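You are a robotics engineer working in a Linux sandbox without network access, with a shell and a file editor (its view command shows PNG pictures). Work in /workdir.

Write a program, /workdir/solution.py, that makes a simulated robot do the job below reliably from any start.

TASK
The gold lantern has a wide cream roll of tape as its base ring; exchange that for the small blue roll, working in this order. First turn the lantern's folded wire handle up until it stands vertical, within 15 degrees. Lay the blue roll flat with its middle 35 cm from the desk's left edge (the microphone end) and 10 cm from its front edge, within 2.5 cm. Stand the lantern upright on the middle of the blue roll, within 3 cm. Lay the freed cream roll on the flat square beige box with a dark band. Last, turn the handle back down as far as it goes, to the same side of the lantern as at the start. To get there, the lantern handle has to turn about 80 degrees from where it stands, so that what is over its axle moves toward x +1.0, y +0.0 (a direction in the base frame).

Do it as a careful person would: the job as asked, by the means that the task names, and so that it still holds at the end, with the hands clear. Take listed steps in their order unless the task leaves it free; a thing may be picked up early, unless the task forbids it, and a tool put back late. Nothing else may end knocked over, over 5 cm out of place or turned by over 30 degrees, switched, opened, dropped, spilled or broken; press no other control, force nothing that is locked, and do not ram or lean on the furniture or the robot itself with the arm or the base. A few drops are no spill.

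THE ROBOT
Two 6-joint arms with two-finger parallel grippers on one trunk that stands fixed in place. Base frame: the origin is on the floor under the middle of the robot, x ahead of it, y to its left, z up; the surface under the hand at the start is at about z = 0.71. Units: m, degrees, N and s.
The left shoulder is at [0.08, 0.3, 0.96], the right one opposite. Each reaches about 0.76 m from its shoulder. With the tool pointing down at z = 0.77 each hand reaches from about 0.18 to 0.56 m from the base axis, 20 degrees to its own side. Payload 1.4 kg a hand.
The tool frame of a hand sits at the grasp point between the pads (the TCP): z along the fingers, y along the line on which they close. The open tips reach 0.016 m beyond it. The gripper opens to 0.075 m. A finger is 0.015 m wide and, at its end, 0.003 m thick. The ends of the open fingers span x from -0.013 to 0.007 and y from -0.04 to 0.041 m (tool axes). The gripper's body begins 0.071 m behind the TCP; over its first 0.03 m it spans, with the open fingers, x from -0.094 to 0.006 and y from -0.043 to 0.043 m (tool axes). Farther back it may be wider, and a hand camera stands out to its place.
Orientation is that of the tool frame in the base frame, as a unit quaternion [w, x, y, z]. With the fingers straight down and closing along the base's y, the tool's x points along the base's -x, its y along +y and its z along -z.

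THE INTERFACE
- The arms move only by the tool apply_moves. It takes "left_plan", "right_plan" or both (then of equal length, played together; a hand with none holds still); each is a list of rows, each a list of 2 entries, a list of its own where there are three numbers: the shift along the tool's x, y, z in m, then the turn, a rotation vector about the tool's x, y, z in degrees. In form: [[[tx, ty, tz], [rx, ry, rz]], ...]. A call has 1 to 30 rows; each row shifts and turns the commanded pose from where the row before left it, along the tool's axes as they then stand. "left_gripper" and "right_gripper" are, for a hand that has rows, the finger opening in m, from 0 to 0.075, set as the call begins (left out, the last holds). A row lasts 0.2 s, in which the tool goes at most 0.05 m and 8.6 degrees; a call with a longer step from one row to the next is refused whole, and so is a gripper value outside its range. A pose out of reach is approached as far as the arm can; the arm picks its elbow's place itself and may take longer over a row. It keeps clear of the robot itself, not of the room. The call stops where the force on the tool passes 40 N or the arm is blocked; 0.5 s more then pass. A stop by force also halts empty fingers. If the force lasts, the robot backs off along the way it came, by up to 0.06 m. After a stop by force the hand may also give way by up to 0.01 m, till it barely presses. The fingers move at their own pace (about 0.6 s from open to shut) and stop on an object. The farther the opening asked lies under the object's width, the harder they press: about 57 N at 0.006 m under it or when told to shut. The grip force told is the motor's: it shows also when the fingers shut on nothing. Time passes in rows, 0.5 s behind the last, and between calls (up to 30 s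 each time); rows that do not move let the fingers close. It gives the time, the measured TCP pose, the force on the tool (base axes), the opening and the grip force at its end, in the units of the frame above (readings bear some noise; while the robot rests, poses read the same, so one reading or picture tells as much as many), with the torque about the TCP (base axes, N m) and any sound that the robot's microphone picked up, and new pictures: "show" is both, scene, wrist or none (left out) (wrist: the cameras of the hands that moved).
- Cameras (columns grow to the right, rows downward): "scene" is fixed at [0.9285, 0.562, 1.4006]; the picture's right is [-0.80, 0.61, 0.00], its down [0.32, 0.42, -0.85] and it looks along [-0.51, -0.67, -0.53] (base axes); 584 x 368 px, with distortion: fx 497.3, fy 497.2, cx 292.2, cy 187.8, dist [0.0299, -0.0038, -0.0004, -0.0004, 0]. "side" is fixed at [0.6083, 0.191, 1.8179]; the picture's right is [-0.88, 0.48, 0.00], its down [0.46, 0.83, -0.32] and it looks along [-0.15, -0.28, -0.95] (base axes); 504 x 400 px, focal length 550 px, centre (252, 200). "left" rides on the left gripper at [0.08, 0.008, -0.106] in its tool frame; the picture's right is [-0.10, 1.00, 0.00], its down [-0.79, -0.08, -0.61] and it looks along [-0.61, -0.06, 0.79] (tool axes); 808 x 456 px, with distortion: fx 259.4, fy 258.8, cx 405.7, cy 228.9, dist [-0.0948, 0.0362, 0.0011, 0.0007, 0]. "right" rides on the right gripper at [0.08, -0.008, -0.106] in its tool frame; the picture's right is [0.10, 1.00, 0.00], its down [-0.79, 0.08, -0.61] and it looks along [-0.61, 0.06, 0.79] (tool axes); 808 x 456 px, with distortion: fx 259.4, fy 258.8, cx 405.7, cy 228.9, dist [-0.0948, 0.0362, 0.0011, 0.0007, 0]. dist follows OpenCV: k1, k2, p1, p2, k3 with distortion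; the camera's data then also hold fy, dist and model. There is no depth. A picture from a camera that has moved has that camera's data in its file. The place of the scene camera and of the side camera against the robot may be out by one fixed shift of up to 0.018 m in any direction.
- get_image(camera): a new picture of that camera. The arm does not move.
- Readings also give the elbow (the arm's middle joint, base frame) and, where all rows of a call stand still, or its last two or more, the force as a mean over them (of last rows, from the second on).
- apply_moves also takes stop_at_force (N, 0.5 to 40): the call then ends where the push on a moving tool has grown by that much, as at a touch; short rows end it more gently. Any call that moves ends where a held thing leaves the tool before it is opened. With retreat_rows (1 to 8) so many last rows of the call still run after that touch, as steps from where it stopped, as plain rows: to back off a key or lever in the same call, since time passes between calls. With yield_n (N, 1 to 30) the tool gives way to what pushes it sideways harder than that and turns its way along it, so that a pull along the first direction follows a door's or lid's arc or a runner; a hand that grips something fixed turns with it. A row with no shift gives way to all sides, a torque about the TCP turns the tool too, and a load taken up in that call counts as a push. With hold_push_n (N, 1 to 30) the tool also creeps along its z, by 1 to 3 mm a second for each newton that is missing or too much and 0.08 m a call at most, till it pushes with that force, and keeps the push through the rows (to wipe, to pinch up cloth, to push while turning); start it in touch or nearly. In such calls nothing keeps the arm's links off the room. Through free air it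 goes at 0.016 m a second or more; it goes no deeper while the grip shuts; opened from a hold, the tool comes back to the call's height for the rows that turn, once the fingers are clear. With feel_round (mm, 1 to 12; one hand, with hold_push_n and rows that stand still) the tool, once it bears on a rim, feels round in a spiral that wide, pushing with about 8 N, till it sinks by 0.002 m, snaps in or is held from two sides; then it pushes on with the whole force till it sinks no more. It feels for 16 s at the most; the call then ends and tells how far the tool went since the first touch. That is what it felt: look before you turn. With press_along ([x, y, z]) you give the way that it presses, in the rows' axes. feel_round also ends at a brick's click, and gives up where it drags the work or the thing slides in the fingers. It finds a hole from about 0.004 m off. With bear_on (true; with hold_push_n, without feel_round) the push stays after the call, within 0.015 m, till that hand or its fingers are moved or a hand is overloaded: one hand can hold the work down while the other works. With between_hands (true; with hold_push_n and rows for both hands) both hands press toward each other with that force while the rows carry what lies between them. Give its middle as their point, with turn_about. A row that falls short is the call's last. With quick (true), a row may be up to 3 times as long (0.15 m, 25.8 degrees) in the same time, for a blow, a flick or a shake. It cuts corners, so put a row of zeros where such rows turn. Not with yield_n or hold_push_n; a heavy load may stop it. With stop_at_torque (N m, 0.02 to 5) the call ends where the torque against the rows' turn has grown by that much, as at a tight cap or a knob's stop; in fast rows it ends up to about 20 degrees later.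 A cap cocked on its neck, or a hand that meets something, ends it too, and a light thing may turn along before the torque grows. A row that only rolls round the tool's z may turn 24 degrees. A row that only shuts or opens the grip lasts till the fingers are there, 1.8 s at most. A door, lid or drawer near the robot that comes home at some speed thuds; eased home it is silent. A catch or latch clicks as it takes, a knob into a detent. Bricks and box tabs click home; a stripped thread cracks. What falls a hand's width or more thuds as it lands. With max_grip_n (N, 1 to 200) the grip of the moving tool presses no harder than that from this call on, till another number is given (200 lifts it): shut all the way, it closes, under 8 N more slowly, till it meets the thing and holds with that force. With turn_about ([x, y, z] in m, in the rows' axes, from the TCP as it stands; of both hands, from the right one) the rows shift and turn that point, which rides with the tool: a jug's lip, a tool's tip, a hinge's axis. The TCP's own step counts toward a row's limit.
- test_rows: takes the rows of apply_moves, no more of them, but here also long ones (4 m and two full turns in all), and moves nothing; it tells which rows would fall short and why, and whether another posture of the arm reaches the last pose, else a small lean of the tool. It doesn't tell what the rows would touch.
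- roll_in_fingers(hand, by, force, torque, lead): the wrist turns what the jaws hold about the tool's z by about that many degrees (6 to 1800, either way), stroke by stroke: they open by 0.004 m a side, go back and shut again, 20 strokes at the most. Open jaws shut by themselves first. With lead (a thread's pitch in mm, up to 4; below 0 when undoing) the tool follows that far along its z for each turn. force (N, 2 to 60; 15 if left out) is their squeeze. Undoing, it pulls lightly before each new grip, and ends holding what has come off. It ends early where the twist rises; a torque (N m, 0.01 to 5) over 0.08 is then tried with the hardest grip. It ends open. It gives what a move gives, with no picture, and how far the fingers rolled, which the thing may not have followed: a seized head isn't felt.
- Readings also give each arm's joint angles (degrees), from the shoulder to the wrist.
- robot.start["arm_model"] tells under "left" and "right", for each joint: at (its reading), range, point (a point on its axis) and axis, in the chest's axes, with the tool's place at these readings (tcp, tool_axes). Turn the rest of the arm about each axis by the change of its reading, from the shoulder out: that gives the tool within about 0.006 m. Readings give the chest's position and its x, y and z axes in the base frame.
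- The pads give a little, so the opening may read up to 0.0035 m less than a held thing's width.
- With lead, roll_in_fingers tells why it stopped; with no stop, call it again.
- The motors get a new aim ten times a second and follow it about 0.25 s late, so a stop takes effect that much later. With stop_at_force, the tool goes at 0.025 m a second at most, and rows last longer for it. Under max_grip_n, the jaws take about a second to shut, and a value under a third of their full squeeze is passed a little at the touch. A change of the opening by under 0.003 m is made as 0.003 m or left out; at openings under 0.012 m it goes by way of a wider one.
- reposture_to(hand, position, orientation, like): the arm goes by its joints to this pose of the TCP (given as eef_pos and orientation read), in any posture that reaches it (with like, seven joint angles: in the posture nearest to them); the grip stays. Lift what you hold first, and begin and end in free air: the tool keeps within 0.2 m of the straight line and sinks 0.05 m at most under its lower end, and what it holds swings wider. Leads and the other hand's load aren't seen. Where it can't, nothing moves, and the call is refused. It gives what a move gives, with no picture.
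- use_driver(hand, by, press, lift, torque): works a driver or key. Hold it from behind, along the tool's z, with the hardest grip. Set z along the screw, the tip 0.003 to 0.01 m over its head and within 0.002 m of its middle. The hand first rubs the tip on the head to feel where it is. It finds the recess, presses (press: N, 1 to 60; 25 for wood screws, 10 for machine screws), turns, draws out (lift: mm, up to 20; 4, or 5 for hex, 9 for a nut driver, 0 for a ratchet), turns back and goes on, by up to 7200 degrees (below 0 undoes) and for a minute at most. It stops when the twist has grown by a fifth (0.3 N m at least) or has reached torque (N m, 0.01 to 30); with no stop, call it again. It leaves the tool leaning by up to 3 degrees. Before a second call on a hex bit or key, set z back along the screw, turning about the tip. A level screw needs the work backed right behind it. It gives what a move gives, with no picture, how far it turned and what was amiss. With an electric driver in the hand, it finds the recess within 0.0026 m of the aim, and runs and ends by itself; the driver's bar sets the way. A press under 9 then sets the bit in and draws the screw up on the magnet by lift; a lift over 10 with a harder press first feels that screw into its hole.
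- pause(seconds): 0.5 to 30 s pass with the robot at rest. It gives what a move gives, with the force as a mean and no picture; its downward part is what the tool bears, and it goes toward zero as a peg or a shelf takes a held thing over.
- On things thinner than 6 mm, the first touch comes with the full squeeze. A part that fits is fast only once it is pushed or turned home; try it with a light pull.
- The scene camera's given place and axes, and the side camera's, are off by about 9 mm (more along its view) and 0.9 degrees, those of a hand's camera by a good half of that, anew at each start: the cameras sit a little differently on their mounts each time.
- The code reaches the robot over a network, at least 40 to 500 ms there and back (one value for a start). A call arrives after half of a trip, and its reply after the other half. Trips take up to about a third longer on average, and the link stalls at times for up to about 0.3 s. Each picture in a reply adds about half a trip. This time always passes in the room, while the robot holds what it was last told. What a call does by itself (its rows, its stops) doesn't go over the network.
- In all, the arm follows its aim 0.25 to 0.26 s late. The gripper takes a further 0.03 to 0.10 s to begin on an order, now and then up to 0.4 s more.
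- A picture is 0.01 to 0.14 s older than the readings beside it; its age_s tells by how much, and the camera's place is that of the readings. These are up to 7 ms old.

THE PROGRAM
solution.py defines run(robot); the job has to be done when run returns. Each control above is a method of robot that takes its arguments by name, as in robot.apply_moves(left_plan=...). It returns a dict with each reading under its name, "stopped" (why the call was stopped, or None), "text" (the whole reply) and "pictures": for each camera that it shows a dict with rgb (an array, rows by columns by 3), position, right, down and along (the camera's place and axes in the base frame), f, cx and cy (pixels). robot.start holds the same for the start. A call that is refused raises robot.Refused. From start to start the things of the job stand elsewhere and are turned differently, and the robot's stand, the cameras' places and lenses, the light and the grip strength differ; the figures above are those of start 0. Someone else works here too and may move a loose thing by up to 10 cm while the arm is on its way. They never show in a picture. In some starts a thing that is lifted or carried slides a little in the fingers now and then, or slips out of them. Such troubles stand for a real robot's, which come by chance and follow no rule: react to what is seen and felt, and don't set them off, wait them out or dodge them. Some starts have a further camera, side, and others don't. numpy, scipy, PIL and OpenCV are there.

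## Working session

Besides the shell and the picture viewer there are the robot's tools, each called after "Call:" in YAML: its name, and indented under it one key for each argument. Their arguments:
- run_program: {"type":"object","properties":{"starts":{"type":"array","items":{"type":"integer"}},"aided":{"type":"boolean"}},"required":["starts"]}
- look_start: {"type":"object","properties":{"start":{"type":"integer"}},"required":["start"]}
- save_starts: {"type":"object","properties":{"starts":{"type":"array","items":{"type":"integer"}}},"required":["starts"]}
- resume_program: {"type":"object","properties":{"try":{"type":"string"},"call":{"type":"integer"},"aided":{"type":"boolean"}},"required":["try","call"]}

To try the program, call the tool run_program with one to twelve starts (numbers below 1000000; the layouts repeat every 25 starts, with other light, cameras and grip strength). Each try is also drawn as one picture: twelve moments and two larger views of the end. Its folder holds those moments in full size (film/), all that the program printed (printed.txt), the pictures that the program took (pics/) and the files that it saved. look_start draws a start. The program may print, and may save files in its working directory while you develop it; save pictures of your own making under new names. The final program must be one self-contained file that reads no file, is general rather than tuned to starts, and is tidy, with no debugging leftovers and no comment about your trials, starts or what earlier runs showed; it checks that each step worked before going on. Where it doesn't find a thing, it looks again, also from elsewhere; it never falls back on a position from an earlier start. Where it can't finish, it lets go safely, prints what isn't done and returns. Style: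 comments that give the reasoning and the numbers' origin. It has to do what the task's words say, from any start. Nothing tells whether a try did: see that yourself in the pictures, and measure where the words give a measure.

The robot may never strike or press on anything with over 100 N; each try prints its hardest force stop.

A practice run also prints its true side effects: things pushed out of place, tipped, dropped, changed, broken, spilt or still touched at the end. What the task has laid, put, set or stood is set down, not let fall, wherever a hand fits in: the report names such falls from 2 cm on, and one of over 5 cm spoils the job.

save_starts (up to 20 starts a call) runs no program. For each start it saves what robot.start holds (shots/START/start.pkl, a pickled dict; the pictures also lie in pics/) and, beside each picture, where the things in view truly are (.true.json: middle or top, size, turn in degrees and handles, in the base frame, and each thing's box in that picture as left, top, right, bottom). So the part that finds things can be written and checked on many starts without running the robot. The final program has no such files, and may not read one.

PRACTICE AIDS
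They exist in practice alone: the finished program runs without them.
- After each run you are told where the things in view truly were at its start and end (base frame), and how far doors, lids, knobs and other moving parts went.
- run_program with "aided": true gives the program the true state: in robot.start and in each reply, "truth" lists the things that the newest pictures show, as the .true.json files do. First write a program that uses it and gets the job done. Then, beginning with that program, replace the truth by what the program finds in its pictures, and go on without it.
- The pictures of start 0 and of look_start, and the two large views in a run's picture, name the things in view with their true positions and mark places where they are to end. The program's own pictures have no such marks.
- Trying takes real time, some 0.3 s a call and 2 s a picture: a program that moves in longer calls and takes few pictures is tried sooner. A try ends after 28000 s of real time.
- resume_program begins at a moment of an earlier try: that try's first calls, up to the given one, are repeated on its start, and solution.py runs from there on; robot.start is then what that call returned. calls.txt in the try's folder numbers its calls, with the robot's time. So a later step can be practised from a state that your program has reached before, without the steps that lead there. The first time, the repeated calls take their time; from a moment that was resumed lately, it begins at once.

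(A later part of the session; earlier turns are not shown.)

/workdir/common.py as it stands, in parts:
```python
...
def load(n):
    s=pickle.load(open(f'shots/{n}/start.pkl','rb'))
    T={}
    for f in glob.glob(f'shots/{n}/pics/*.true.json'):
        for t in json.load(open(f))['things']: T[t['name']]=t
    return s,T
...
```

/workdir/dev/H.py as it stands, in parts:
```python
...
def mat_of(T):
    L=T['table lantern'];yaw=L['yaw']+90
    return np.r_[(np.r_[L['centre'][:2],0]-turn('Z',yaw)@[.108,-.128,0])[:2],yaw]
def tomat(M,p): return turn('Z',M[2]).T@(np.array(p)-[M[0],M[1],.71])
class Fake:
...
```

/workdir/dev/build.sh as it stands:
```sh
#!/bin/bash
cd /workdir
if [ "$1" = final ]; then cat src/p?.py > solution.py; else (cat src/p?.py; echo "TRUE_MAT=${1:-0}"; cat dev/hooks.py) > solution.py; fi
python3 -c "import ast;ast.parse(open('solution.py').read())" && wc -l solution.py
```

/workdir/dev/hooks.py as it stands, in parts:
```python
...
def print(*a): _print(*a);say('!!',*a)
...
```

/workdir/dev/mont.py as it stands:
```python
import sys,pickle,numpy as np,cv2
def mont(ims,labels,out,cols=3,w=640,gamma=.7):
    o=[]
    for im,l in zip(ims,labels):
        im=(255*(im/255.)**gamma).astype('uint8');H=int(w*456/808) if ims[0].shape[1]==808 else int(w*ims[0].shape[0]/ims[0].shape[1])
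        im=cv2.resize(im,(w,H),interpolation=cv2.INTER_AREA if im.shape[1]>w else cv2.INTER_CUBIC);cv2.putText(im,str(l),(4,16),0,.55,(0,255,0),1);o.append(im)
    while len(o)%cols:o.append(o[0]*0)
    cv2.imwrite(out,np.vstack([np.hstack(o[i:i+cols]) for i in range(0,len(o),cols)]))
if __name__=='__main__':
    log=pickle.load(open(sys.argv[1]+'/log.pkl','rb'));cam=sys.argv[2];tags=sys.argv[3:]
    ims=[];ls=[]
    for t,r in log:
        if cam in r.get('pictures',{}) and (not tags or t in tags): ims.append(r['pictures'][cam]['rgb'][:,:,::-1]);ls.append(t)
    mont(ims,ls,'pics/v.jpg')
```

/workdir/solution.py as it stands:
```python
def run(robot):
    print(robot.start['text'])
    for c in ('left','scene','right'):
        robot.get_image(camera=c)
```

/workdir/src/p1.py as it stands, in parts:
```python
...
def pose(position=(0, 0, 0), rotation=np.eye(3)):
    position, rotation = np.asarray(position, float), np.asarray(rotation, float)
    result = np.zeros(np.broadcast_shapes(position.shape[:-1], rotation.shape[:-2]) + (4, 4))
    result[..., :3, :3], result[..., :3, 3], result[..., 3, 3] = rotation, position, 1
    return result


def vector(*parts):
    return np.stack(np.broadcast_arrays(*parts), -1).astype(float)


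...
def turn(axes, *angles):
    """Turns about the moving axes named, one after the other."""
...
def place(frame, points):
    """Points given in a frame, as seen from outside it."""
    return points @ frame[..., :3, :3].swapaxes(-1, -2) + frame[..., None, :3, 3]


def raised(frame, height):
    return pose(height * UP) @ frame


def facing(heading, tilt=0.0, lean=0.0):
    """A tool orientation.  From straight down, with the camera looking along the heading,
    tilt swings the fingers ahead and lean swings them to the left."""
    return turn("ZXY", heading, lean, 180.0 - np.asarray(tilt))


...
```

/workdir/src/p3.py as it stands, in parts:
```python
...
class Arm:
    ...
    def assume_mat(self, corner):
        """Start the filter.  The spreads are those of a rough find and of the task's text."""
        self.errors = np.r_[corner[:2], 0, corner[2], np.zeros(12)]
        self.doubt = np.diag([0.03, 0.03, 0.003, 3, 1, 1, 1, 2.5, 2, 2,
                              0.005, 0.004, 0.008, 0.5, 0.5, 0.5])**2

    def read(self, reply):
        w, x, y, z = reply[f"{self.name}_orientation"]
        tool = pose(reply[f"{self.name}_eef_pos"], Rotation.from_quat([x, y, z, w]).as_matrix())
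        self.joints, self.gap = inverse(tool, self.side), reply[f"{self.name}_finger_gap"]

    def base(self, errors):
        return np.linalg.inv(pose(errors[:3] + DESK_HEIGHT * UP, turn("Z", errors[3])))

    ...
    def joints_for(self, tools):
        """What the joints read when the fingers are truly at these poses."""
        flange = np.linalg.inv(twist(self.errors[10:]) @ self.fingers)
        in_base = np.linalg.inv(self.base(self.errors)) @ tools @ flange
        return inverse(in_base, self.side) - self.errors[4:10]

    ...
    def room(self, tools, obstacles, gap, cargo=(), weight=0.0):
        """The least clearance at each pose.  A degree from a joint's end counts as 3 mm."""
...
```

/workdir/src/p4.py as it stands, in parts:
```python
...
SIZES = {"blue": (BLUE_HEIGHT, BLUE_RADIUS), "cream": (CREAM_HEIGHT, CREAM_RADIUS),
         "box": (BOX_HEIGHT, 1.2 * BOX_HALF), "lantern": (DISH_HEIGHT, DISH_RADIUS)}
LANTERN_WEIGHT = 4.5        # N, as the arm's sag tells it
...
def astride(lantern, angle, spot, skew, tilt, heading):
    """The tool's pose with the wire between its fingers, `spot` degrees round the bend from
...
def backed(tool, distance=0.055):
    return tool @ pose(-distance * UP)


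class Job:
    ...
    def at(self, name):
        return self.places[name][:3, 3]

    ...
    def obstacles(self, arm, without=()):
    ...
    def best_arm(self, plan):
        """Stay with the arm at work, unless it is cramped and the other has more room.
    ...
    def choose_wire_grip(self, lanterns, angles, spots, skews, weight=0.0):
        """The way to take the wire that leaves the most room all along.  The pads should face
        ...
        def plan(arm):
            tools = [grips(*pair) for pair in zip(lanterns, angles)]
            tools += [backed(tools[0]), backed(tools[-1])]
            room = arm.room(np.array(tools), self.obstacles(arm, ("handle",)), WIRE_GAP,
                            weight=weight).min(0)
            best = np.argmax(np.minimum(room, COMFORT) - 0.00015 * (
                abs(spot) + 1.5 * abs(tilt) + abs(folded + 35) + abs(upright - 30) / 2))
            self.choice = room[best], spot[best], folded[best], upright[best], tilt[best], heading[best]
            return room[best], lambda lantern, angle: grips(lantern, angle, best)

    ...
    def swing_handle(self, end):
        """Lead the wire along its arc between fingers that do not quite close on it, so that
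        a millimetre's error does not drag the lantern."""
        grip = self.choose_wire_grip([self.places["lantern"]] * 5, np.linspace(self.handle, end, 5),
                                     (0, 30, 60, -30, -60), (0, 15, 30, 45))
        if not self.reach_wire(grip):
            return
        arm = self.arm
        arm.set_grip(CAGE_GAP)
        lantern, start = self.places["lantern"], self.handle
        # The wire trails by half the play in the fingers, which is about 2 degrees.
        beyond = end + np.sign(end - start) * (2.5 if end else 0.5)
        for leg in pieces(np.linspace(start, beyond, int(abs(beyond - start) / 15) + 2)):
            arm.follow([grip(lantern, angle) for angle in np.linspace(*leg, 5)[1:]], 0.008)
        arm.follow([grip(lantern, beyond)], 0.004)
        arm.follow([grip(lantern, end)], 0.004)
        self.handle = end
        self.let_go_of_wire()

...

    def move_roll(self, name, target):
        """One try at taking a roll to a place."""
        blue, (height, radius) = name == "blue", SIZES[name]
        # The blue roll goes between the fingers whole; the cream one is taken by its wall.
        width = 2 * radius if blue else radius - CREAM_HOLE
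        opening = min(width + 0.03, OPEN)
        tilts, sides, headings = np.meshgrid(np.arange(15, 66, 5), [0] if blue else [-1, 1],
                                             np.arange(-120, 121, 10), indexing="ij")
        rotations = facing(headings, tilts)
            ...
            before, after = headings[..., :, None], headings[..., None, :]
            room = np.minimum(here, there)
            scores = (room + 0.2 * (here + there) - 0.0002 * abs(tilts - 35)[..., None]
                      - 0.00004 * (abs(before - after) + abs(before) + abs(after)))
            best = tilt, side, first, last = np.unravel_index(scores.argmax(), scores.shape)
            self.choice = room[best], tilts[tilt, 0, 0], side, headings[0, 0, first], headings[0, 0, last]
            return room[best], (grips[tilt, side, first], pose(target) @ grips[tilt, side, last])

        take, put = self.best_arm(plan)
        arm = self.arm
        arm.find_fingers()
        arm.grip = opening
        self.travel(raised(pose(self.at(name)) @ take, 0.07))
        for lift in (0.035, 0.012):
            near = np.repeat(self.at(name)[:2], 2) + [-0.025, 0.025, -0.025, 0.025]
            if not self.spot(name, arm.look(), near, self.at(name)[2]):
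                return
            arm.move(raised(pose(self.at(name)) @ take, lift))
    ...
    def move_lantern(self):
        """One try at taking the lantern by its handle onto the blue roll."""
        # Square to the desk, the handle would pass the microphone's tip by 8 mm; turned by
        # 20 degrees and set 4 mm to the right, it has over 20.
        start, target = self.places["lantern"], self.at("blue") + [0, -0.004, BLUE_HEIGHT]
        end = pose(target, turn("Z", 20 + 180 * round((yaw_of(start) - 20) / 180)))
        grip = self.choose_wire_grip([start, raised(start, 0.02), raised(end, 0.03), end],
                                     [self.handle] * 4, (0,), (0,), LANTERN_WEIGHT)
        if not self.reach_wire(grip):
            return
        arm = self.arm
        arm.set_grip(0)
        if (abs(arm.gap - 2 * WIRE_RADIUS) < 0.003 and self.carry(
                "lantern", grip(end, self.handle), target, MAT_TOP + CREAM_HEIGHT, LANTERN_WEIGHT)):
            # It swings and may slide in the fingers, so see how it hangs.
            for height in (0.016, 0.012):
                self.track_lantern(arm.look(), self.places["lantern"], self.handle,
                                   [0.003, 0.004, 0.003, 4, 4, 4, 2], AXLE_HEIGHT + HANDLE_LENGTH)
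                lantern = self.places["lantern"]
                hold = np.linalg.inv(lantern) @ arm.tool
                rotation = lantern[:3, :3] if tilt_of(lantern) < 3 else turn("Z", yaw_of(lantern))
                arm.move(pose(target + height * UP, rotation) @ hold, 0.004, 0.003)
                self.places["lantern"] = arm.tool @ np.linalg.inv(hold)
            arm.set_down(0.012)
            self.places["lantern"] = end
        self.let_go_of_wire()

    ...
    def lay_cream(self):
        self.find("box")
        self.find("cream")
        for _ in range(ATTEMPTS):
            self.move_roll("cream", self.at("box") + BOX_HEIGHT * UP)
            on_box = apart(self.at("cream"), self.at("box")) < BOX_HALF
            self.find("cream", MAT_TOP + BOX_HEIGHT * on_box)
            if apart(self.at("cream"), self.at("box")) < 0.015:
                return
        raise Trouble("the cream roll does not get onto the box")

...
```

View /workdir/pics/v.png

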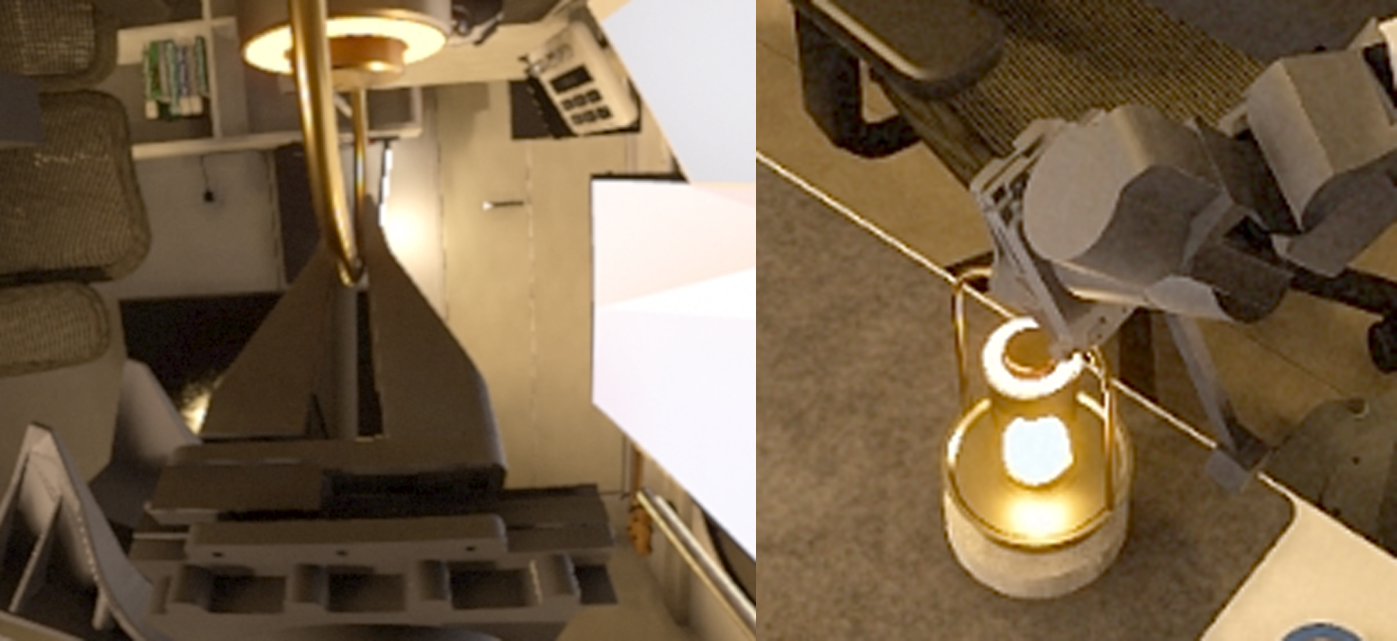

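```bash
cd /workdir && ls shots/0 shots/0/pics && cat > dev/K.py <<'EOF'
# ideal-knowledge job for a start
from H import *
import json
def ideal(n):
    s=pickle.load(open(f'shots/{n}/start.pkl','rb'));T={}
    for f in glob.glob(f'shots/{n}/pics/*.true.json')+glob.glob(f'shots/{n}/*.true.json'):
        d=json.load(open(f));d=d if isinstance(d,list) else d.get('things',d)
        for t in d: T[t['name']]=t
    M=mat_of(T);j=Job(Fake(s));j.left_edge=.422
    for a,over in((j.left,[0.30, 0.42, 0.34]),(j.right,[0.34, -0.22, 0.32])):
        a.assume_mat(np.zeros(3));a.home=a.joints=a.joints_for(pose(over,facing(0,20)));a.assume_mat(M)
    j.places['lantern']=pose([.108,-.128,.028]);j.handle=80
    for k,nm in(('blue','insulating tape'),('box','sealed box of bass strings'),('cream','masking tape')):
        if nm in T: j.places[k]=pose(tomat(M,T[nm]['centre'])*[1,1,0]+[0,0,.003])
    return j,M
EOF
cat > dev/t23.py <<'EOF'
from K import *
seen=set()
for n in range(25):
    j,M=ideal(n);key=tuple(M.round(2))
    if key in seen: continue
    seen.add(key);print(n,M)
    j.places['blue']=pose([.098,.072,0]);j.handle=0
    st=j.places['lantern'];end=pose([.098,.068,.019],turn('Z',20))
    for arm in(j.right,j.left):
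      for heading in(90,-90):
        out=[]
        for skew in(45,60,75,90):
            tilt=np.array([-30,-15,0,15,30])
            tools=[astride(L,0,0*tilt,skew,tilt,heading+0*tilt) for L in(st,raised(st,.02),raised(end,.03),end)];tools+=[backed(tools[0]),backed(tools[-1])]
            r=arm.room(np.array(tools),j.obstacles(arm,('handle',)),.04,weight=4.5).min(0)
            out.append(f'{skew}:'+' '.join(f'{x*1e3:.0f}' for x in r))
        print('  ',arm.name,heading,' | '.join(out))
print(astride(st,0,0,60,0,90),astride(st,0,0,60,0,-90))
EOF
python3 dev/t23.py
```

```text
shots/0:
pics
start.pkl

shots/0/pics:
000_left.json
000_left.png
000_left.true.json
000_right.json
000_right.png
000_right.true.json
000_scene.json
000_scene.png
000_scene.true.json
000_side.json
000_side.png
000_side.true.json
0 [0.392 0.008 0.   ]
   right 90 45:-45 18 18 17 18 | 60:19 18 17 17 17 | 75:15 16 16 16 16 | 90:10 10 -9 -33 -45
   right -90 45:20 18 18 -9 -60 | 60:19 18 17 2 -61 | 75:15 16 16 16 -32 | 90:-32 -45 -40 -20 7
   left 90 45:-11 -36 -75 -128 -187 | 60:-12 -26 -65 -146 -181 | 75:12 11 -24 -158 -158 | 90:-46 -29 -3 -10 -293
   left -90 45:-249 -135 -77 -25 3 | 60:-216 -82 -87 -34 4 | 75:-206 -52 -71 -25 1 | 90:-366 -38 -42 -4 -19
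2 [0.342 0.008 0.   ]
   right 90 45:2 18 18 17 18 | 60:19 18 17 17 17 | 75:15 16 16 16 16 | 90:7 6 -25 -55 -76
   right -90 45:20 18 14 -26 -86 | 60:19 18 17 -19 -99 | 75:15 16 16 14 -91 | 90:-63 -77 -66 -39 -8
   left 90 45:-20 -51 -96 -152 -184 | 60:-8 -32 -94 -183 -178 | 75:10 5 -62 -140 -153 | 90:-73 -49 -18 -113 -278
   left -90 45:-219 -110 -94 -46 -10 | 60:-196 -66 -84 -36 -15 | 75:-197 -56 -52 -12 -12 | 90:-349 -184 -15 -4 -36
3 [0.292 0.008 0.   ]
   right 90 45:11 18 18 17 18 | 60:19 18 17 17 17 | 75:15 16 16 16 16 | 90:-123 -6 -40 -80 -118
   right -90 45:20 18 -1 -51 -117 | 60:19 18 8 -52 -149 | 75:15 15 16 -22 -179 | 90:-109 -126 -97 -56 -74
   left 90 45:-33 -71 -123 -179 -180 | 60:-10 -57 -135 -175 -163 | 75:15 -14 -134 -168 -165 | 90:-105 -67 -30 -108 -267
   left -90 45:-196 -91 -74 -42 -15 | 60:-179 -57 -39 -34 -7 | 75:-210 -34 -16 -20 5 | 90:-335 -163 1 -15 -51
5 [ 0.292 -0.042  0.   ]
   right 90 45:20 18 18 17 18 | 60:19 18 17 17 17 | 75:15 16 16 16 3 | 90:1 -30 -71 -123 -164
   right -90 45:20 18 16 -21 -87 | 60:19 18 17 -18 -109 | 75:15 3 12 10 -119 | 90:-112 -161 -145 -91 -47
   left 90 45:-52 -92 -143 -176 -182 | 60:-26 -78 -160 -170 -167 | 75:10 -33 -175 -187 -207 | 90:-68 -36 -93 -258 -306
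   left -90 45:-275 -161 -60 -71 -57 | 60:-260 -129 -34 -40 -46 | 75:-269 -110 -16 -24 -27 | 90:-378 -327 -151 -3 -22
6 [ 0.392 -0.042  0.   ]
   right 90 45:20 18 18 17 18 | 60:19 18 17 17 17 | 75:15 16 16 16 16 | 90:10 2 -27 -49 -55
   right -90 45:20 18 18 14 -33 | 60:19 18 17 17 -28 | 75:15 16 16 16 4 | 90:-32 -52 -54 -38 -11
   left 90 45:-39 -55 -95 -148 -217 | 60:-30 -31 -87 -172 -180 | 75:8 4 -49 -166 -180 | 90:-27 -9 -18 -166 -332
   left -90 45:-328 -205 -112 -71 -23 | 60:-298 -153 -87 -81 -35 | 75:-295 -100 -70 -75 -28 | 90:-410 -268 -42 -43 -12
8 [ 0.448  0.106 45.   ]
   right 90 45:-47 -20 1 -38 -64 | 60:19 18 17 17 17 | 75:15 16 16 16 16 | 90:10 10 10 10 10
   right -90 45:-128 -81 -49 -7 4 | 60:-68 5 17 17 17 | 75:1 16 16 16 16 | 90:9 10 10 10 10
   left 90 45:-119 -172 -176 -178 -253 | 60:-98 -186 -150 -168 -249 | 75:-45 -165 -143 -165 -291 | 90:-41 -90 -128 -304 -355
   left -90 45:-363 -249 -131 -37 18 | 60:-360 -237 -103 17 17 | 75:-372 -250 -77 16 16 | 90:-429 -377 -212 -145 7
16 [ 0.342 -0.042  0.   ]
   right 90 45:20 18 18 17 18 | 60:19 18 17 17 17 | 75:15 16 16 16 16 | 90:10 -15 -49 -80 -94
   right -90 45:20 18 18 -0 -56 | 60:19 18 17 8 -60 | 75:15 16 16 16 -34 | 90:-64 -90 -90 -63 -29
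   left 90 45:-51 -70 -116 -171 -191 | 60:-29 -50 -119 -166 -179 | 75:-0 -4 -96 -187 -185 | 90:-48 -24 6 -150 -317
   left -90 45:-299 -180 -102 -97 -47 | 60:-277 -138 -75 -79 -37 | 75:-283 -99 -58 -46 -16 | 90:-392 -255 -35 -15 -11
[[ 0.    -0.5    0.866  0.112]
 [-1.     0.     0.    -0.132]
 [-0.    -0.866 -0.5    0.218]
 [ 0.     0.     0.     1.   ]] [[ 0.     0.5    0.866  0.112]
 [ 1.     0.    -0.    -0.124]
 [-0.     0.866 -0.5    0.218]
 [ 0.     0.     0.     1.   ]]
```

```bash
cd /workdir && cat > dev/t24.py <<'EOF'
from K import *
j,M=ideal(8);print(M,{k:j.at(k) for k in j.places})
j.places['blue']=pose([.098,.072,0]);j.handle=0;j.places['lantern']=pose([.098,.068,.019],turn('Z',20))
height,radius=SIZES['cream'];width=radius-CREAM_HOLE;opening=width+.03
tilts, sides, headings = np.meshgrid(np.arange(15, 76, 5), [-1, 1], np.arange(-120, 121, 5), indexing="ij")
rotations = facing(headings, tilts)
seat = vector(0, sides * (radius - width / 2), 0.007)
grips = pose((height / 2 + 0.001) * UP - (rotations @ seat[..., None])[..., 0], rotations)
for arm in (j.left,j.right):
  obs=j.obstacles(arm,('cream','box'))
  for nm,foot in(('here',j.at('cream')),('there',j.at('box')+[0,0,.014])):
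    r=np.minimum(*arm.room(np.array([pose(foot + lift * UP) @ grips for lift in (0, 0.06)]), obs, opening))
    for s in(0,1): print(arm.name,nm,s,' '.join(f'{t}:{r[i,s].max()*1e3:.0f}({headings[0,0,r[i,s].argmax()]})' for i,t in enumerate(tilts[:,0,0])))
EOF
python3 dev/t24.py; sed -n '/>move_lantern/,$p' runs/011_start8/log.txt | cut -c1-170 | sed -n 20,50p
```

```text
[ 0.448  0.106 45.   ] {'lantern': array([ 0.108, -0.128,  0.028]), 'blue': array([ 0.049, -0.347,  0.003]), 'box': array([ 0.251, -0.192,  0.003]), 'cream': array([ 0.108, -0.128,  0.003])}
left here 0 15:-36(0) 20:2(-20) 25:18(-30) 30:32(-20) 35:34(-15) 40:34(-5) 45:27(0) 50:22(5) 55:17(5) 60:14(5) 65:13(5) 70:10(5) 75:6(5)
left here 1 15:-38(-120) 20:1(-105) 25:17(-95) 30:29(-75) 35:34(-70) 40:32(-45) 45:28(-35) 50:24(-25) 55:20(-20) 60:18(-20) 65:16(-20) 70:14(-20) 75:10(-20)
left there 0 15:-227(10) 20:-206(-10) 25:-178(-20) 30:-149(-25) 35:-119(-30) 40:-91(-35) 45:-64(-35) 50:-40(-40) 55:-16(-30) 60:-8(-25) 65:-20(-65) 70:-32(-75) 75:-44(-80)
left there 1 15:-227(-120) 20:-206(-105) 25:-178(-95) 30:-149(-90) 35:-120(-85) 40:-91(-80) 45:-64(-80) 50:-40(-75) 55:-10(-70) 60:-8(-60) 65:-20(-100) 70:-32(-105) 75:-44(-115)
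right here 0 15:-163(55) 20:-143(40) 25:-117(25) 30:-90(20) 35:-62(15) 40:-36(15) 45:7(10) 50:23(10) 55:20(20) 60:18(20) 65:16(20) 70:14(20) 75:10(20)
right here 1 15:-163(-75) 20:-143(-60) 25:-117(-45) 30:-90(-40) 35:-62(-35) 40:-36(-35) 45:7(-30) 50:23(-30) 55:20(-20) 60:18(-20) 65:16(-20) 70:14(-20) 75:10(-20)
right there 0 15:-435(55) 20:-410(35) 25:-378(25) 30:-343(20) 35:-308(15) 40:-274(10) 45:-242(10) 50:-213(5) 55:-188(5) 60:-167(5) 65:-149(5) 70:-136(5) 75:-126(5)
right there 1 15:-435(-75) 20:-410(-60) 25:-378(-50) 30:-343(-45) 35:-308(-40) 40:-274(-35) 45:-242(-35) 50:-213(-30) 55:-188(-30) 60:-167(-30) 65:-149(-30) 70:-136(-30) 75:-126(-30)
  move [111 -126 226] miss [11 3] 
  route to [107 66 227] room [20 20 45] dev [0] cpu 0.0
  pic19 l mat 108 jump[-1 -4 2][0.4 0.3 0.3] tcp[106 60 231] q[ -7.   9. 113.  15.  11.  14.]
  lantern [107 59 46] err[-1 2 0] tilt 1.1 yaw 15.0 h 1.4 sup [0.44 0.22 0.15] 0.65/0.62 true t2 y20 h-1.1
  move [105 67 221] miss [7 2] 
  pic20 l mat 104 jump[0 0 0][-0.2  0.1  0. ] tcp[105 68 222] q[ -7.   8. 116.  13.  11.  14.]
  lantern [105 68 36] err[-1 1 0] tilt 1.1 yaw 14.9 h 1.2 sup [0.49 0.25 0.12] 0.65/0.62 true t2 y21 h-1.1
  move [105 66 217] miss [3 5 3] 
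  down [10] [222 220 213 214 214 211 207 206 205] then [204] bl[100 66 1] cr[108 -128 3] bo[252 -191 3] la[109 62 20]t1 yaw21 h0.1
  grip 0.045 gap 0.0443 bl[100 67 0] cr[108 -128 3] bo[252 -191 3] la[109 62 19] yaw21 h0.1
= [  0.027   0.    -35.      0.     45.    -90.   ] bl[100 67 0] cr[108 -128 3] bo[252 -191 3] la[109 62 19] yaw21 h0.1
>find lantern #96 t168.6
  route to [-9 69 256] room [35 35 52] dev [12] cpu 1.4
  pic21 l mat 84 jump[-4 3 2][-0.4 -0.  -0.5] tcp[-7 74 253] q[ -27.    8.  100.   61.  -19. -101.]
  lantern [116 63 14] err[8 0 -5] tilt 0.6 yaw 20.0 h -1.4 sup [0.44 0.64 0.27] 0.75/0.65 true t0 y21 h0.1
>find box #98 t174.7
  route to [-61 -87 206] room [51 51 72] dev [0] cpu 0.0
  pic22 l mat 115 jump[1 0 -1][-0.1 -0.1  0.2] tcp[-64 -86 206] q[-40.  35.  77.  44. -24. -67.]
  spot box True 0.79 sup 0.72 [250 -191 3] err[-2 0 0]
>find cream #100 t178.0
  route to [43 -79 160] room [74 50 50] dev [0] cpu 0.0
  pic23 l mat 98 jump[2 0 0][ 0.2 -0.4  0.2] tcp[39 -76 157] q[-24.  45.  68.  47. -10. -68.]
  spot cream True 0.87 sup 0.52 [108 -128 3] err[0 0 0]
>move_roll cream #102 t181.8
!! Trouble: neither hand has room for it.
>get_clear #102 t181.8
  >go_home #102 t181.8
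    route to [118 334 341] room [54 29 37] dev [11] cpu 1.4
  = [ -0.144  65.      1.    -20.    -30.   ] bl[100 67 0] cr[108 -128 3] bo[252 -191 3] la[109 62 19] yaw21 h0.1
= [ -0.144  65.      1.    -20.    -30.   ] bl[100 67 0] cr[108 -128 3] bo[252 -191 3] la[109 62 19] yaw21 h0.1
>find box #103 t188.0
```

```bash
cd /workdir && cat > dev/t24.py <<'EOF'
from K import *
j,M=ideal(8)
j.places['blue']=pose([.098,.072,0]);j.handle=0;j.places['lantern']=pose([.098,.068,.019],turn('Z',20))
height,radius=SIZES['cream'];width=radius-CREAM_HOLE;opening=width+.03
tilts, sides, headings = np.meshgrid(np.arange(45, 66, 2.5), [-1, 1], np.arange(-120, 121, 5), indexing="ij")
rotations = facing(headings, tilts)
arm=j.left;obs=j.obstacles(arm,('cream','box'))
sh=place(arm.base(arm.errors),SHOULDER[None])[0];d=(sh-j.at('box'))*[1,1,0];d/=np.linalg.norm(d)
for hz,sz in((.0135,.007),(.0185,.007),(.0205,.009)):
  seat = vector(0, sides * (radius - width / 2), sz)
  grips = pose(hz * UP - (rotations @ seat[..., None])[..., 0], rotations)
  for short in(0,.01,.02,.03):
    foot=j.at('box')+[0,0,.014]+short*d
    r=np.minimum(*arm.room(np.array([pose(foot + lift * UP) @ grips for lift in (0, 0.06)]), obs, opening))
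    for s in(0,1): print(hz,short,s,' '.join(f'{t}:{r[i,s].max()*1e3:.0f}({headings[0,0,r[i,s].argmax()]})' for i,t in enumerate(tilts[:,0,0])))
EOF
python3 dev/t24.py
```

```text
0.0135 0 0 45.0:-64(-35) 47.5:-52(-35) 50.0:-40(-40) 52.5:-29(-40) 55.0:-16(-30) 57.5:-5(-25) 60.0:-8(-25) 62.5:-14(-65) 65.0:-20(-65)
0.0135 0 1 45.0:-64(-80) 47.5:-52(-80) 50.0:-40(-75) 52.5:-29(-75) 55.0:-10(-70) 57.5:-1(-60) 60.0:-8(-60) 62.5:-14(-65) 65.0:-20(-100)
0.0135 0.01 0 45.0:-50(-35) 47.5:-38(-35) 50.0:-26(-40) 52.5:-5(-30) 55.0:2(-20) 57.5:-1(-20) 60.0:-8(-65) 62.5:-14(-70) 65.0:-20(-75)
0.0135 0.01 1 45.0:-50(-80) 47.5:-38(-80) 50.0:-26(-75) 52.5:-0(-65) 55.0:4(-60) 57.5:-1(-60) 60.0:-8(-95) 62.5:-14(-105) 65.0:-20(-105)
0.0135 0.02 0 45.0:-37(-35) 47.5:-25(-35) 50.0:3(-30) 52.5:5(-20) 55.0:5(-20) 57.5:-1(-65) 60.0:-8(-70) 62.5:-14(-75) 65.0:-20(-80)
0.0135 0.02 1 45.0:-37(-80) 47.5:-25(-80) 50.0:5(-70) 52.5:7(-60) 55.0:5(-60) 57.5:-1(-100) 60.0:-8(-105) 62.5:-14(-110) 65.0:-20(-110)
0.0135 0.03 0 45.0:-23(-35) 47.5:6(-30) 50.0:7(-20) 52.5:9(-20) 55.0:5(-65) 57.5:-1(-75) 60.0:-8(-75) 62.5:-14(-80) 65.0:-20(-80)
0.0135 0.03 1 45.0:-23(-80) 47.5:7(-75) 50.0:10(-65) 52.5:11(-55) 55.0:5(-105) 57.5:-1(-110) 60.0:-8(-110) 62.5:-14(-110) 65.0:-20(-115)
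0.0185 0 0 45.0:-65(-35) 47.5:-52(-35) 50.0:-40(-40) 52.5:-29(-40) 55.0:-12(-30) 57.5:-2(-25) 60.0:-3(-20) 62.5:-9(-25) 65.0:-15(-70)
0.0185 0 1 45.0:-65(-80) 47.5:-53(-80) 50.0:-40(-75) 52.5:-29(-75) 55.0:-7(-70) 57.5:2(-60) 60.0:-3(-60) 62.5:-9(-60) 65.0:-15(-100)
0.0185 0.01 0 45.0:-51(-35) 47.5:-39(-35) 50.0:-27(-40) 52.5:-2(-30) 55.0:3(-25) 57.5:4(-20) 60.0:-3(-20) 62.5:-9(-70) 65.0:-15(-75)
0.0185 0.01 1 45.0:-51(-80) 47.5:-39(-80) 50.0:-27(-75) 52.5:2(-70) 55.0:5(-60) 57.5:4(-60) 60.0:-3(-60) 62.5:-9(-105) 65.0:-15(-105)
0.0185 0.02 0 45.0:-37(-35) 47.5:-25(-35) 50.0:5(-30) 52.5:7(-25) 55.0:9(-20) 57.5:4(-20) 60.0:-3(-70) 62.5:-9(-75) 65.0:-15(-80)
0.0185 0.02 1 45.0:-37(-80) 47.5:-25(-80) 50.0:6(-75) 52.5:8(-65) 55.0:9(-55) 57.5:4(-100) 60.0:-3(-105) 62.5:-9(-110) 65.0:-15(-110)
0.0185 0.03 0 45.0:-24(-35) 47.5:7(-35) 50.0:11(-25) 52.5:13(-20) 55.0:10(-65) 57.5:4(-70) 60.0:-3(-75) 62.5:-9(-80) 65.0:-15(-80)
0.0185 0.03 1 45.0:-24(-80) 47.5:7(-80) 50.0:12(-65) 52.5:14(-60) 55.0:10(-55) 57.5:4(-105) 60.0:-3(-110) 62.5:-9(-110) 65.0:-15(-115)
0.0205 0 0 45.0:-64(-35) 47.5:-51(-35) 50.0:-39(-40) 52.5:-27(-40) 55.0:-6(-30) 57.5:2(-25) 60.0:0(-20) 62.5:-6(-25) 65.0:-12(-70)
0.0205 0 1 45.0:-64(-80) 47.5:-51(-75) 50.0:-39(-75) 52.5:-27(-75) 55.0:-2(-65) 57.5:4(-60) 60.0:0(-60) 62.5:-6(-60) 65.0:-12(-100)
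0.0205 0.01 0 45.0:-50(-35) 47.5:-37(-35) 50.0:-25(-40) 52.5:3(-30) 55.0:5(-25) 57.5:7(-20) 60.0:0(-20) 62.5:-6(-70) 65.0:-12(-75)
0.0205 0.01 1 45.0:-50(-80) 47.5:-37(-75) 50.0:-25(-75) 52.5:5(-70) 55.0:7(-60) 57.5:7(-55) 60.0:0(-60) 62.5:-6(-105) 65.0:-12(-105)
0.0205 0.02 0 45.0:-36(-35) 47.5:-24(-35) 50.0:7(-35) 52.5:9(-25) 55.0:12(-20) 57.5:7(-20) 60.0:0(-75) 62.5:-6(-75) 65.0:-12(-80)
0.0205 0.02 1 45.0:-36(-80) 47.5:-24(-75) 50.0:7(-75) 52.5:10(-65) 55.0:11(-55) 57.5:7(-100) 60.0:0(-105) 62.5:-6(-110) 65.0:-12(-110)
0.0205 0.03 0 45.0:-23(-35) 47.5:8(-35) 50.0:12(-25) 52.5:15(-20) 55.0:13(-65) 57.5:7(-70) 60.0:0(-80) 62.5:-6(-80) 65.0:-12(-85)
0.0205 0.03 1 45.0:-23(-80) 47.5:8(-75) 50.0:13(-65) 52.5:16(-60) 55.0:13(-55) 57.5:7(-105) 60.0:0(-110) 62.5:-6(-110) 65.0:-12(-115)
```

```bash
cd /workdir && python3 - <<'EOF'
def sub(path, old, new):
    s=open(path).read(); assert s.count(old)==1,(path,old,s.count(old)); open(path,'w').write(s.replace(old,new))
p='src/p4.py'
sub(p,"abs(folded + 35) + abs(upright - 30) / 2))","abs(folded + 35) + abs(upright - skews[0]) / 2))")
sub(p,"(0, 30, 60, -30, -60), (0, 15, 30, 45))","(0, 30, 60, -30, -60), (30, 0, 15, 45))")
sub(p,"""        grip = self.choose_wire_grip([start, raised(start, 0.02), raised(end, 0.03), end],
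                                     [self.handle] * 4, (0,), (0,), LANTERN_WEIGHT)""",
"""        # The fingers come nearly level, so that one passes under the wire and bears it.
        grip = self.choose_wire_grip([start, raised(start, 0.02), raised(end, 0.03), end],
                                     [self.handle] * 4, (0,), (72, 60), LANTERN_WEIGHT)""")
s=open(p).read()
a=s.index("    def move_roll(");b=s.index("        take, put = self.best_arm(plan)")
s=s[:a]+'''    def choose_roll_grip(self, name, target, width, opening, leeway):
        """The tool's pose for taking a roll, from its middle, and the pose for putting it down.
        Where the arm hardly reaches the target, the roll may stop short of it by `leeway`."""
        height, radius = SIZES[name]
        tilts, sides, headings = np.meshgrid(np.arange(15, 66, 5), [0] if name == "blue" else [-1, 1],
                                             np.arange(-120, 121, 10), indexing="ij")
        rotations = facing(headings, tilts)
        seat = vector(0, sides * (radius - width / 2), 0.007)
        level = height * np.interp(tilts, [35, 55], [0.55, 0.8])    # a flat hand needs more room
        grips = pose(vector(0, 0, level) - (rotations @ seat[..., None])[..., 0], rotations)

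        def plan(arm):
            """Tilt and side stay; the heading may change on the way, as the roll is round."""
            obstacles = self.obstacles(arm, (name,) if name == "blue" else (name, "box"))

            def room_at(foot):
                tools = np.array([pose(foot + lift * UP) @ grips for lift in (0, 0.06)])
                return np.minimum(arm.room(tools, obstacles, opening).min(0), COMFORT)

            nearer = (place(arm.base(arm.errors), SHOULDER[None] * [1, arm.side, 1])[0] - target)
            nearer *= np.array([1, 1, 0]) / np.hypot(*nearer[:2])
            here, before, after = room_at(self.at(name)), headings[..., None], headings[..., None, :]
            for short in np.unique(np.linspace(0, leeway, 3)):
                there = room_at(target + short * nearer)
                room = np.minimum(here[..., None], there[..., None, :])
                scores = (room + 0.2 * (here[..., None] + there[..., None, :])
                          - 0.0002 * abs(tilts - 35)[..., None]
                          - 0.00004 * (abs(before - after) + abs(before) + abs(after)))
                scores[room < room.max() - 0.004] = -np.inf
                best = tilt, side, first, last = np.unravel_index(scores.argmax(), scores.shape)
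                if room[best] > 0.01:
                    break
            self.choice = room[best], tilts[tilt, 0, 0], side, headings[0, 0, first], headings[0, 0, last], short
            return room[best], (grips[tilt, side, first],
                                pose(target + short * nearer) @ grips[tilt, side, last])

        return self.best_arm(plan)

    def move_roll(self, name, target, leeway=0.0):
        """One try at taking a roll to a place."""
        # The blue roll goes between the fingers whole; the cream one is taken by its wall.
        width = 2 * BLUE_RADIUS if name == "blue" else CREAM_RADIUS - CREAM_HOLE
        opening = min(width + 0.03, OPEN)
        take, put = self.choose_roll_grip(name, target, width, opening, leeway)
'''+s[b+len("        take, put = self.best_arm(plan)\n"):]
open(p,'w').write(s)
sub(p,"""self.move_roll("cream", self.at("box") + BOX_HEIGHT * UP)""","""self.move_roll("cream", self.at("box") + BOX_HEIGHT * UP, 0.02)""")
sub(p,"""self.at("box")) < 0.015:""","""self.at("box")) < 0.027:""")
EOF
dev/build.sh 0
```

```text
1351 solution.py
```

Call:
run_program:
  starts: [4,6,8,7]
  aided: true

```text
start 4: the program ran to its end; ended at 246 s after 156 calls; force stops 0; side effects: none; picture: runs/013_start4/film.png
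truly, at the start (base frame, m): lantern handle middle [0.408, -0.12, 0.787], turned to 80.0 degrees (shut -80.0, open 80.0); insulating tape middle [0.47, -0.245, 0.722], turned 176.0 degrees; desk left side top [0.52, 0.12, 0.71], turned -90.0 degrees; table lantern middle [0.5, -0.12, 0.805], turned -90.0 degrees; masking tape middle [0.5, -0.12, 0.725], turned -90.0 degrees; sealed box of bass strings middle [0.634, -0.384, 0.72], turned 129.0 degrees; microphone mute button middle [0.521, 0.241, 0.893], slid to -0.0 (shut 0.0, open 0.002); microphone middle [0.514, 0.224, 0.86], turned to -0.0 degrees (shut -10.0, open 45.0); microphone arm middle [0.535, 0.346, 0.813], turned to 0.0 degrees (shut -50.0, open 15.0); lantern dial middle [0.5, -0.12, 0.876], turned to 120.0 degrees (shut 0.0, open 180.0); microphone forearm middle [0.606, 0.34, 0.884], turned to -0.0 degrees (shut -40.0, open 60.0); felt desk mat middle [0.563, -0.342, 0.711], turned -90.0 degrees; headset middle [0.6, 0.485, 0.801], turned -90.0 degrees; palm pad middle [0.479, -0.59, 0.72]; thumb ball middle [0.597, -0.569, 0.74], turned to -0.0 degrees (shut 0.0, open 360.0); steel tumbler middle [0.711, 0.106, 0.796], turned -90.0 degrees
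truly, at the end (base frame, m): lantern handle middle [0.413, 0.037, 0.778], turned to 80.0 degrees (shut -80.0, open 80.0); insulating tape middle [0.486, 0.081, 0.719], turned -174.0 degrees; desk left side top [0.52, 0.12, 0.71], turned -90.0 degrees; table lantern middle [0.491, 0.084, 0.796], turned -59.0 degrees; masking tape middle [0.64, -0.384, 0.739], turned -94.0 degrees; sealed box of bass strings middle [0.634, -0.384, 0.72], turned 129.0 degrees; microphone mute button middle [0.521, 0.241, 0.893], slid to -0.0 (shut 0.0, open 0.002); microphone arm middle [0.535, 0.346, 0.813], turned to 0.0 degrees (shut -50.0, open 15.0); microphone middle [0.514, 0.224, 0.86], turned to -0.0 degrees (shut -10.0, open 45.0); microphone forearm middle [0.606, 0.34, 0.884], turned to -0.0 degrees (shut -40.0, open 60.0); lantern dial middle [0.491, 0.084, 0.867], turned to 120.0 degrees (shut 0.0, open 180.0); felt desk mat middle [0.563, -0.342, 0.711], turned -90.0 degrees; headset middle [0.6, 0.485, 0.801], turned -90.0 degrees
truly, parts that move: lantern handle turns from -80 (shut) to 80 (open) degrees: 80 at the start, -4.1 to 80 on the way, 80 at the end; microphone mute button slides from 0 (shut) to 2 (open) mm: -0 at the start, -0 to -0 on the way, -0 at the end; microphone turns from -10 (shut) to 45 (open) degrees: -0 at the start, -0 to -0 on the way, -0 at the end; microphone arm turns from -50 (shut) to 15 (open) degrees: 0 at the start, 0 to 0 on the way, 0 at the end; lantern dial turns from 0 (shut) to 180 (open) degrees: 120 at the start, 120 to 120 on the way, 120 at the end; microphone forearm turns from -40 (shut) to 60 (open) degrees: -0 at the start, -0 to -0 on the way, -0 at the end; thumb ball turns from 0 (shut) to 360 (open) degrees: -0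 at the start, -0 to -0 on the way, -0 at the end; small monitor turns from 0 (shut) to 20 (open) degrees: -0 at the start, -0 to -0 on the way, -0 at the end

start 6: the program ran to its end; ended at 290 s after 149 calls; force stops 0; side effects: none; picture: runs/013_start6/film.png
truly, at the start (base frame, m): lantern handle middle [0.408, -0.17, 0.787], turned to 80.0 degrees (shut -80.0, open 80.0); insulating tape middle [0.458, -0.423, 0.722], turned -179.0 degrees; desk left side top [0.52, 0.07, 0.71], turned -90.0 degrees; table lantern middle [0.5, -0.17, 0.805], turned -90.0 degrees; masking tape middle [0.5, -0.17, 0.725], turned -90.0 degrees; sealed box of bass strings middle [0.622, -0.405, 0.72], turned 38.0 degrees; microphone arm middle [0.535, 0.296, 0.813], turned to 0.0 degrees (shut -50.0, open 15.0); microphone mute button middle [0.521, 0.191, 0.893], slid to -0.0 (shut 0.0, open 0.002); lantern dial middle [0.5, -0.17, 0.876], turned to 120.0 degrees (shut 0.0, open 180.0); microphone middle [0.514, 0.174, 0.86], turned to -0.0 degrees (shut -10.0, open 45.0); microphone forearm middle [0.606, 0.29, 0.884], turned to -0.0 degrees (shut -40.0, open 60.0); felt desk mat middle [0.563, -0.392, 0.711], turned -90.0 degrees; headset middle [0.6, 0.435, 0.801], turned -90.0 degrees; palm pad middle [0.479, -0.64, 0.72]; small monitor middle [0.778, -0.368, 0.846], turned to -0.0 degrees (shut 0.0, open 20.0); thumb ball middle [0.597, -0.619, 0.74], turned to -0.0 degrees (shut 0.0, open 360.0)
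truly, at the end (base frame, m): lantern handle middle [0.4, 0.008, 0.778], turned to 80.0 degrees (shut -80.0, open 80.0); insulating tape middle [0.489, 0.031, 0.719], turned -142.0 degrees; desk left side top [0.52, 0.07, 0.71], turned -90.0 degrees; table lantern middle [0.489, 0.031, 0.796], turned -76.0 degrees; masking tape middle [0.625, -0.404, 0.739], turned -91.0 degrees; sealed box of bass strings middle [0.622, -0.405, 0.72], turned 38.0 degrees; lantern dial middle [0.489, 0.031, 0.867], turned to 120.0 degrees (shut 0.0, open 180.0); microphone mute button middle [0.521, 0.191, 0.893], slid to -0.0 (shut 0.0, open 0.002); microphone arm middle [0.535, 0.296, 0.813], turned to 0.0 degrees (shut -50.0, open 15.0); microphone forearm middle [0.606, 0.29, 0.884], turned to -0.0 degrees (shut -40.0, open 60.0); microphone middle [0.514, 0.174, 0.86], turned to -0.0 degrees (shut -10.0, open 45.0); headset middle [0.6, 0.435, 0.801], turned -90.0 degrees; felt desk mat middle [0.563, -0.392, 0.711], turned -90.0 degrees
truly, parts that move: lantern handle turns from -80 (shut) to 80 (open) degrees: 80 at the start, -3.2 to 80 on the way, 80 at the end; microphone arm turns from -50 (shut) to 15 (open) degrees: 0 at the start, 0 to 0 on the way, 0 at the end; microphone mute button slides from 0 (shut) to 2 (open) mm: -0 at the start, -0 to -0 on the way, -0 at the end; lantern dial turns from 0 (shut) to 180 (open) degrees: 120 at the start, 120 to 120 on the way, 120 at the end; microphone turns from -10 (shut) to 45 (open) degrees: -0 at the start, -0 to -0 on the way, -0 at the end; microphone forearm turns from -40 (shut) to 60 (open) degrees: -0 at the start, -0 to -0 on the way, -0 at the end; small monitor turns from 0 (shut) to 20 (open) degrees: -0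 at the start, -0 to -0 on the way, -0 at the end; thumb ball turns from 0 (shut) to 360 (open) degrees: -0 at the start, -0 to -0 on the way, -0 at the end

start 8: the program ran to its end; ended at 308 s after 181 calls; force stops 0; side effects: none; picture: runs/013_start8/film.png
truly, at the start (base frame, m): lantern handle middle [0.55, 0.027, 0.787], turned to 80.0 degrees (shut -80.0, open 80.0); insulating tape middle [0.728, -0.105, 0.722], turned 6.0 degrees; desk left side top [0.46, 0.276, 0.71], turned -45.0 degrees; table lantern middle [0.615, 0.092, 0.805], turned -45.0 degrees; masking tape middle [0.615, 0.092, 0.725], turned -45.0 degrees; sealed box of bass strings middle [0.761, 0.148, 0.72], turned -126.0 degrees; microphone middle [0.382, 0.345, 0.86], turned to -0.0 degrees (shut -10.0, open 45.0); microphone arm middle [0.311, 0.446, 0.813], turned to 0.0 degrees (shut -50.0, open 15.0); microphone forearm middle [0.365, 0.492, 0.884], turned to -0.0 degrees (shut -40.0, open 60.0); headset middle [0.258, 0.59, 0.801], turned -45.0 degrees; steel tumbler middle [0.605, 0.401, 0.796], turned -45.0 degrees; lantern dial middle [0.615, 0.092, 0.876], turned to 120.0 degrees (shut 0.0, open 180.0); desk drawer middle [0.539, 0.285, 0.588], slid to 0.0 (shut 0.0, open 0.21)
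truly, at the end (base frame, m): lantern handle middle [0.459, 0.144, 0.778], turned to 80.0 degrees (shut -80.0, open 80.0); insulating tape middle [0.473, 0.226, 0.719], turned 27.0 degrees; desk left side top [0.46, 0.276, 0.71], turned -45.0 degrees; table lantern middle [0.483, 0.233, 0.796], turned -15.0 degrees; masking tape middle [0.749, 0.15, 0.739], turned -75.0 degrees; sealed box of bass strings middle [0.761, 0.149, 0.72], turned -126.0 degrees; microphone mute button middle [0.375, 0.362, 0.893], slid to -0.0 (shut 0.0, open 0.002); microphone forearm middle [0.365, 0.492, 0.884], turned to -0.0 degrees (shut -40.0, open 60.0); microphone middle [0.382, 0.345, 0.86], turned to -0.0 degrees (shut -10.0, open 45.0); microphone arm middle [0.311, 0.446, 0.813], turned to 0.0 degrees (shut -50.0, open 15.0); lantern dial middle [0.483, 0.233, 0.867], turned to 120.0 degrees (shut 0.0, open 180.0); headset middle [0.258, 0.59, 0.801], turned -45.0 degrees; steel tumbler middle [0.605, 0.401, 0.796], turned -45.0 degrees
truly, parts that move: lantern handle turns from -80 (shut) to 80 (open) degrees: 80 at the start, -1.2 to 80 on the way, 80 at the end; microphone turns from -10 (shut) to 45 (open) degrees: -0 at the start, -0 to -0 on the way, -0 at the end; microphone arm turns from -50 (shut) to 15 (open) degrees: 0 at the start, 0 to 0 on the way, 0 at the end; microphone forearm turns from -40 (shut) to 60 (open) degrees: -0 at the start, -0 to -0 on the way, -0 at the end; lantern dial turns from 0 (shut) to 180 (open) degrees: 120 at the start, 120 to 120 on the way, 120 at the end; desk drawer slides from 0 (shut) to 210 (open) mm: 0 at the start, 0 to 0 on the way, 0 at the end; microphone mute button slides from 0 (shut) to 2 (open) mm: -0 at the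 start, -0 to -0 on the way, -0 at the end; small monitor turns from 0 (shut) to 20 (open) degrees: -0 at the start, -0 to -0 on the way, -0 at the end

start 7: the program ran to its end; ended at 257 s after 158 calls; force stops 0; side effects: none; picture: runs/013_start7/film.png
truly, at the start (base frame, m): lantern handle middle [0.308, -0.12, 0.787], turned to 80.0 degrees (shut -80.0, open 80.0); insulating tape middle [0.353, -0.251, 0.722], turned -34.0 degrees; desk left side top [0.42, 0.12, 0.71], turned -90.0 degrees; table lantern middle [0.4, -0.12, 0.805], turned -90.0 degrees; masking tape middle [0.4, -0.12, 0.725], turned -90.0 degrees; sealed box of bass strings middle [0.506, -0.249, 0.72], turned 0.0 degrees; microphone mute button middle [0.421, 0.241, 0.893], slid to -0.0 (shut 0.0, open 0.002); microphone middle [0.414, 0.224, 0.86], turned to -0.0 degrees (shut -10.0, open 45.0); microphone arm middle [0.435, 0.346, 0.813], turned to 0.0 degrees (shut -50.0, open 15.0); lantern dial middle [0.4, -0.12, 0.876], turned to 120.0 degrees (shut 0.0, open 180.0); felt desk mat middle [0.463, -0.342, 0.711], turned -90.0 degrees; microphone forearm middle [0.506, 0.34, 0.884], turned to -0.0 degrees (shut -40.0, open 60.0); small monitor middle [0.678, -0.318, 0.846], turned to -0.0 degrees (shut 0.0, open 20.0); headset middle [0.5, 0.485, 0.801], turned -90.0 degrees; thumb ball middle [0.497, -0.569, 0.74], turned to -0.0 degrees (shut 0.0, open 360.0); palm pad middle [0.379, -0.59, 0.72]
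truly, at the end (base frame, m): lantern handle middle [0.307, 0.049, 0.778], turned to 80.0 degrees (shut -80.0, open 80.0); insulating tape middle [0.388, 0.081, 0.719], turned 10.0 degrees; desk left side top [0.42, 0.12, 0.71], turned -90.0 degrees; table lantern middle [0.394, 0.08, 0.796], turned -70.0 degrees; masking tape middle [0.511, -0.248, 0.739], turned -92.0 degrees; sealed box of bass strings middle [0.506, -0.249, 0.72], turned 0.0 degrees; microphone mute button middle [0.421, 0.241, 0.893], slid to -0.0 (shut 0.0, open 0.002); microphone forearm middle [0.506, 0.34, 0.884], turned to -0.0 degrees (shut -40.0, open 60.0); microphone arm middle [0.435, 0.346, 0.813], turned to 0.0 degrees (shut -50.0, open 15.0); microphone middle [0.414, 0.224, 0.86], turned to -0.0 degrees (shut -10.0, open 45.0); lantern dial middle [0.394, 0.08, 0.867], turned to 120.0 degrees (shut 0.0, open 180.0); headset middle [0.5, 0.485, 0.801], turned -90.0 degrees; felt desk mat middle [0.463, -0.342, 0.711], turned -90.0 degrees; small monitor middle [0.678, -0.318, 0.846], turned to -0.0 degrees (shut 0.0, open 20.0); brown phone middle [0.657, -0.059, 0.828], turned 1.0 degrees
truly, parts that move: lantern handle turns from -80 (shut) to 80 (open) degrees: 80 at the start, -2.7 to 80 on the way, 80 at the end; microphone mute button slides from 0 (shut) to 2 (open) mm: -0 at the start, -0 to -0 on the way, -0 at the end; microphone turns from -10 (shut) to 45 (open) degrees: -0 at the start, -0 to -0 on the way, -0 at the end; microphone arm turns from -50 (shut) to 15 (open) degrees: 0 at the start, 0 to 0 on the way, 0 at the end; lantern dial turns from 0 (shut) to 180 (open) degrees: 120 at the start, 120 to 120 on the way, 120 at the end; microphone forearm turns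 from -40 (shut) to 60 (open) degrees: -0 at the start, -0 to -0 on the way, -0 at the end; small monitor turns from 0 (shut) to 20 (open) degrees: -0 at the start, -0 to -0 on the way, -0 at the end; thumb ball turns from 0 (shut) to 360 (open) degrees: -0 at the start, -0 to -0 on the way, -0 at the end
```

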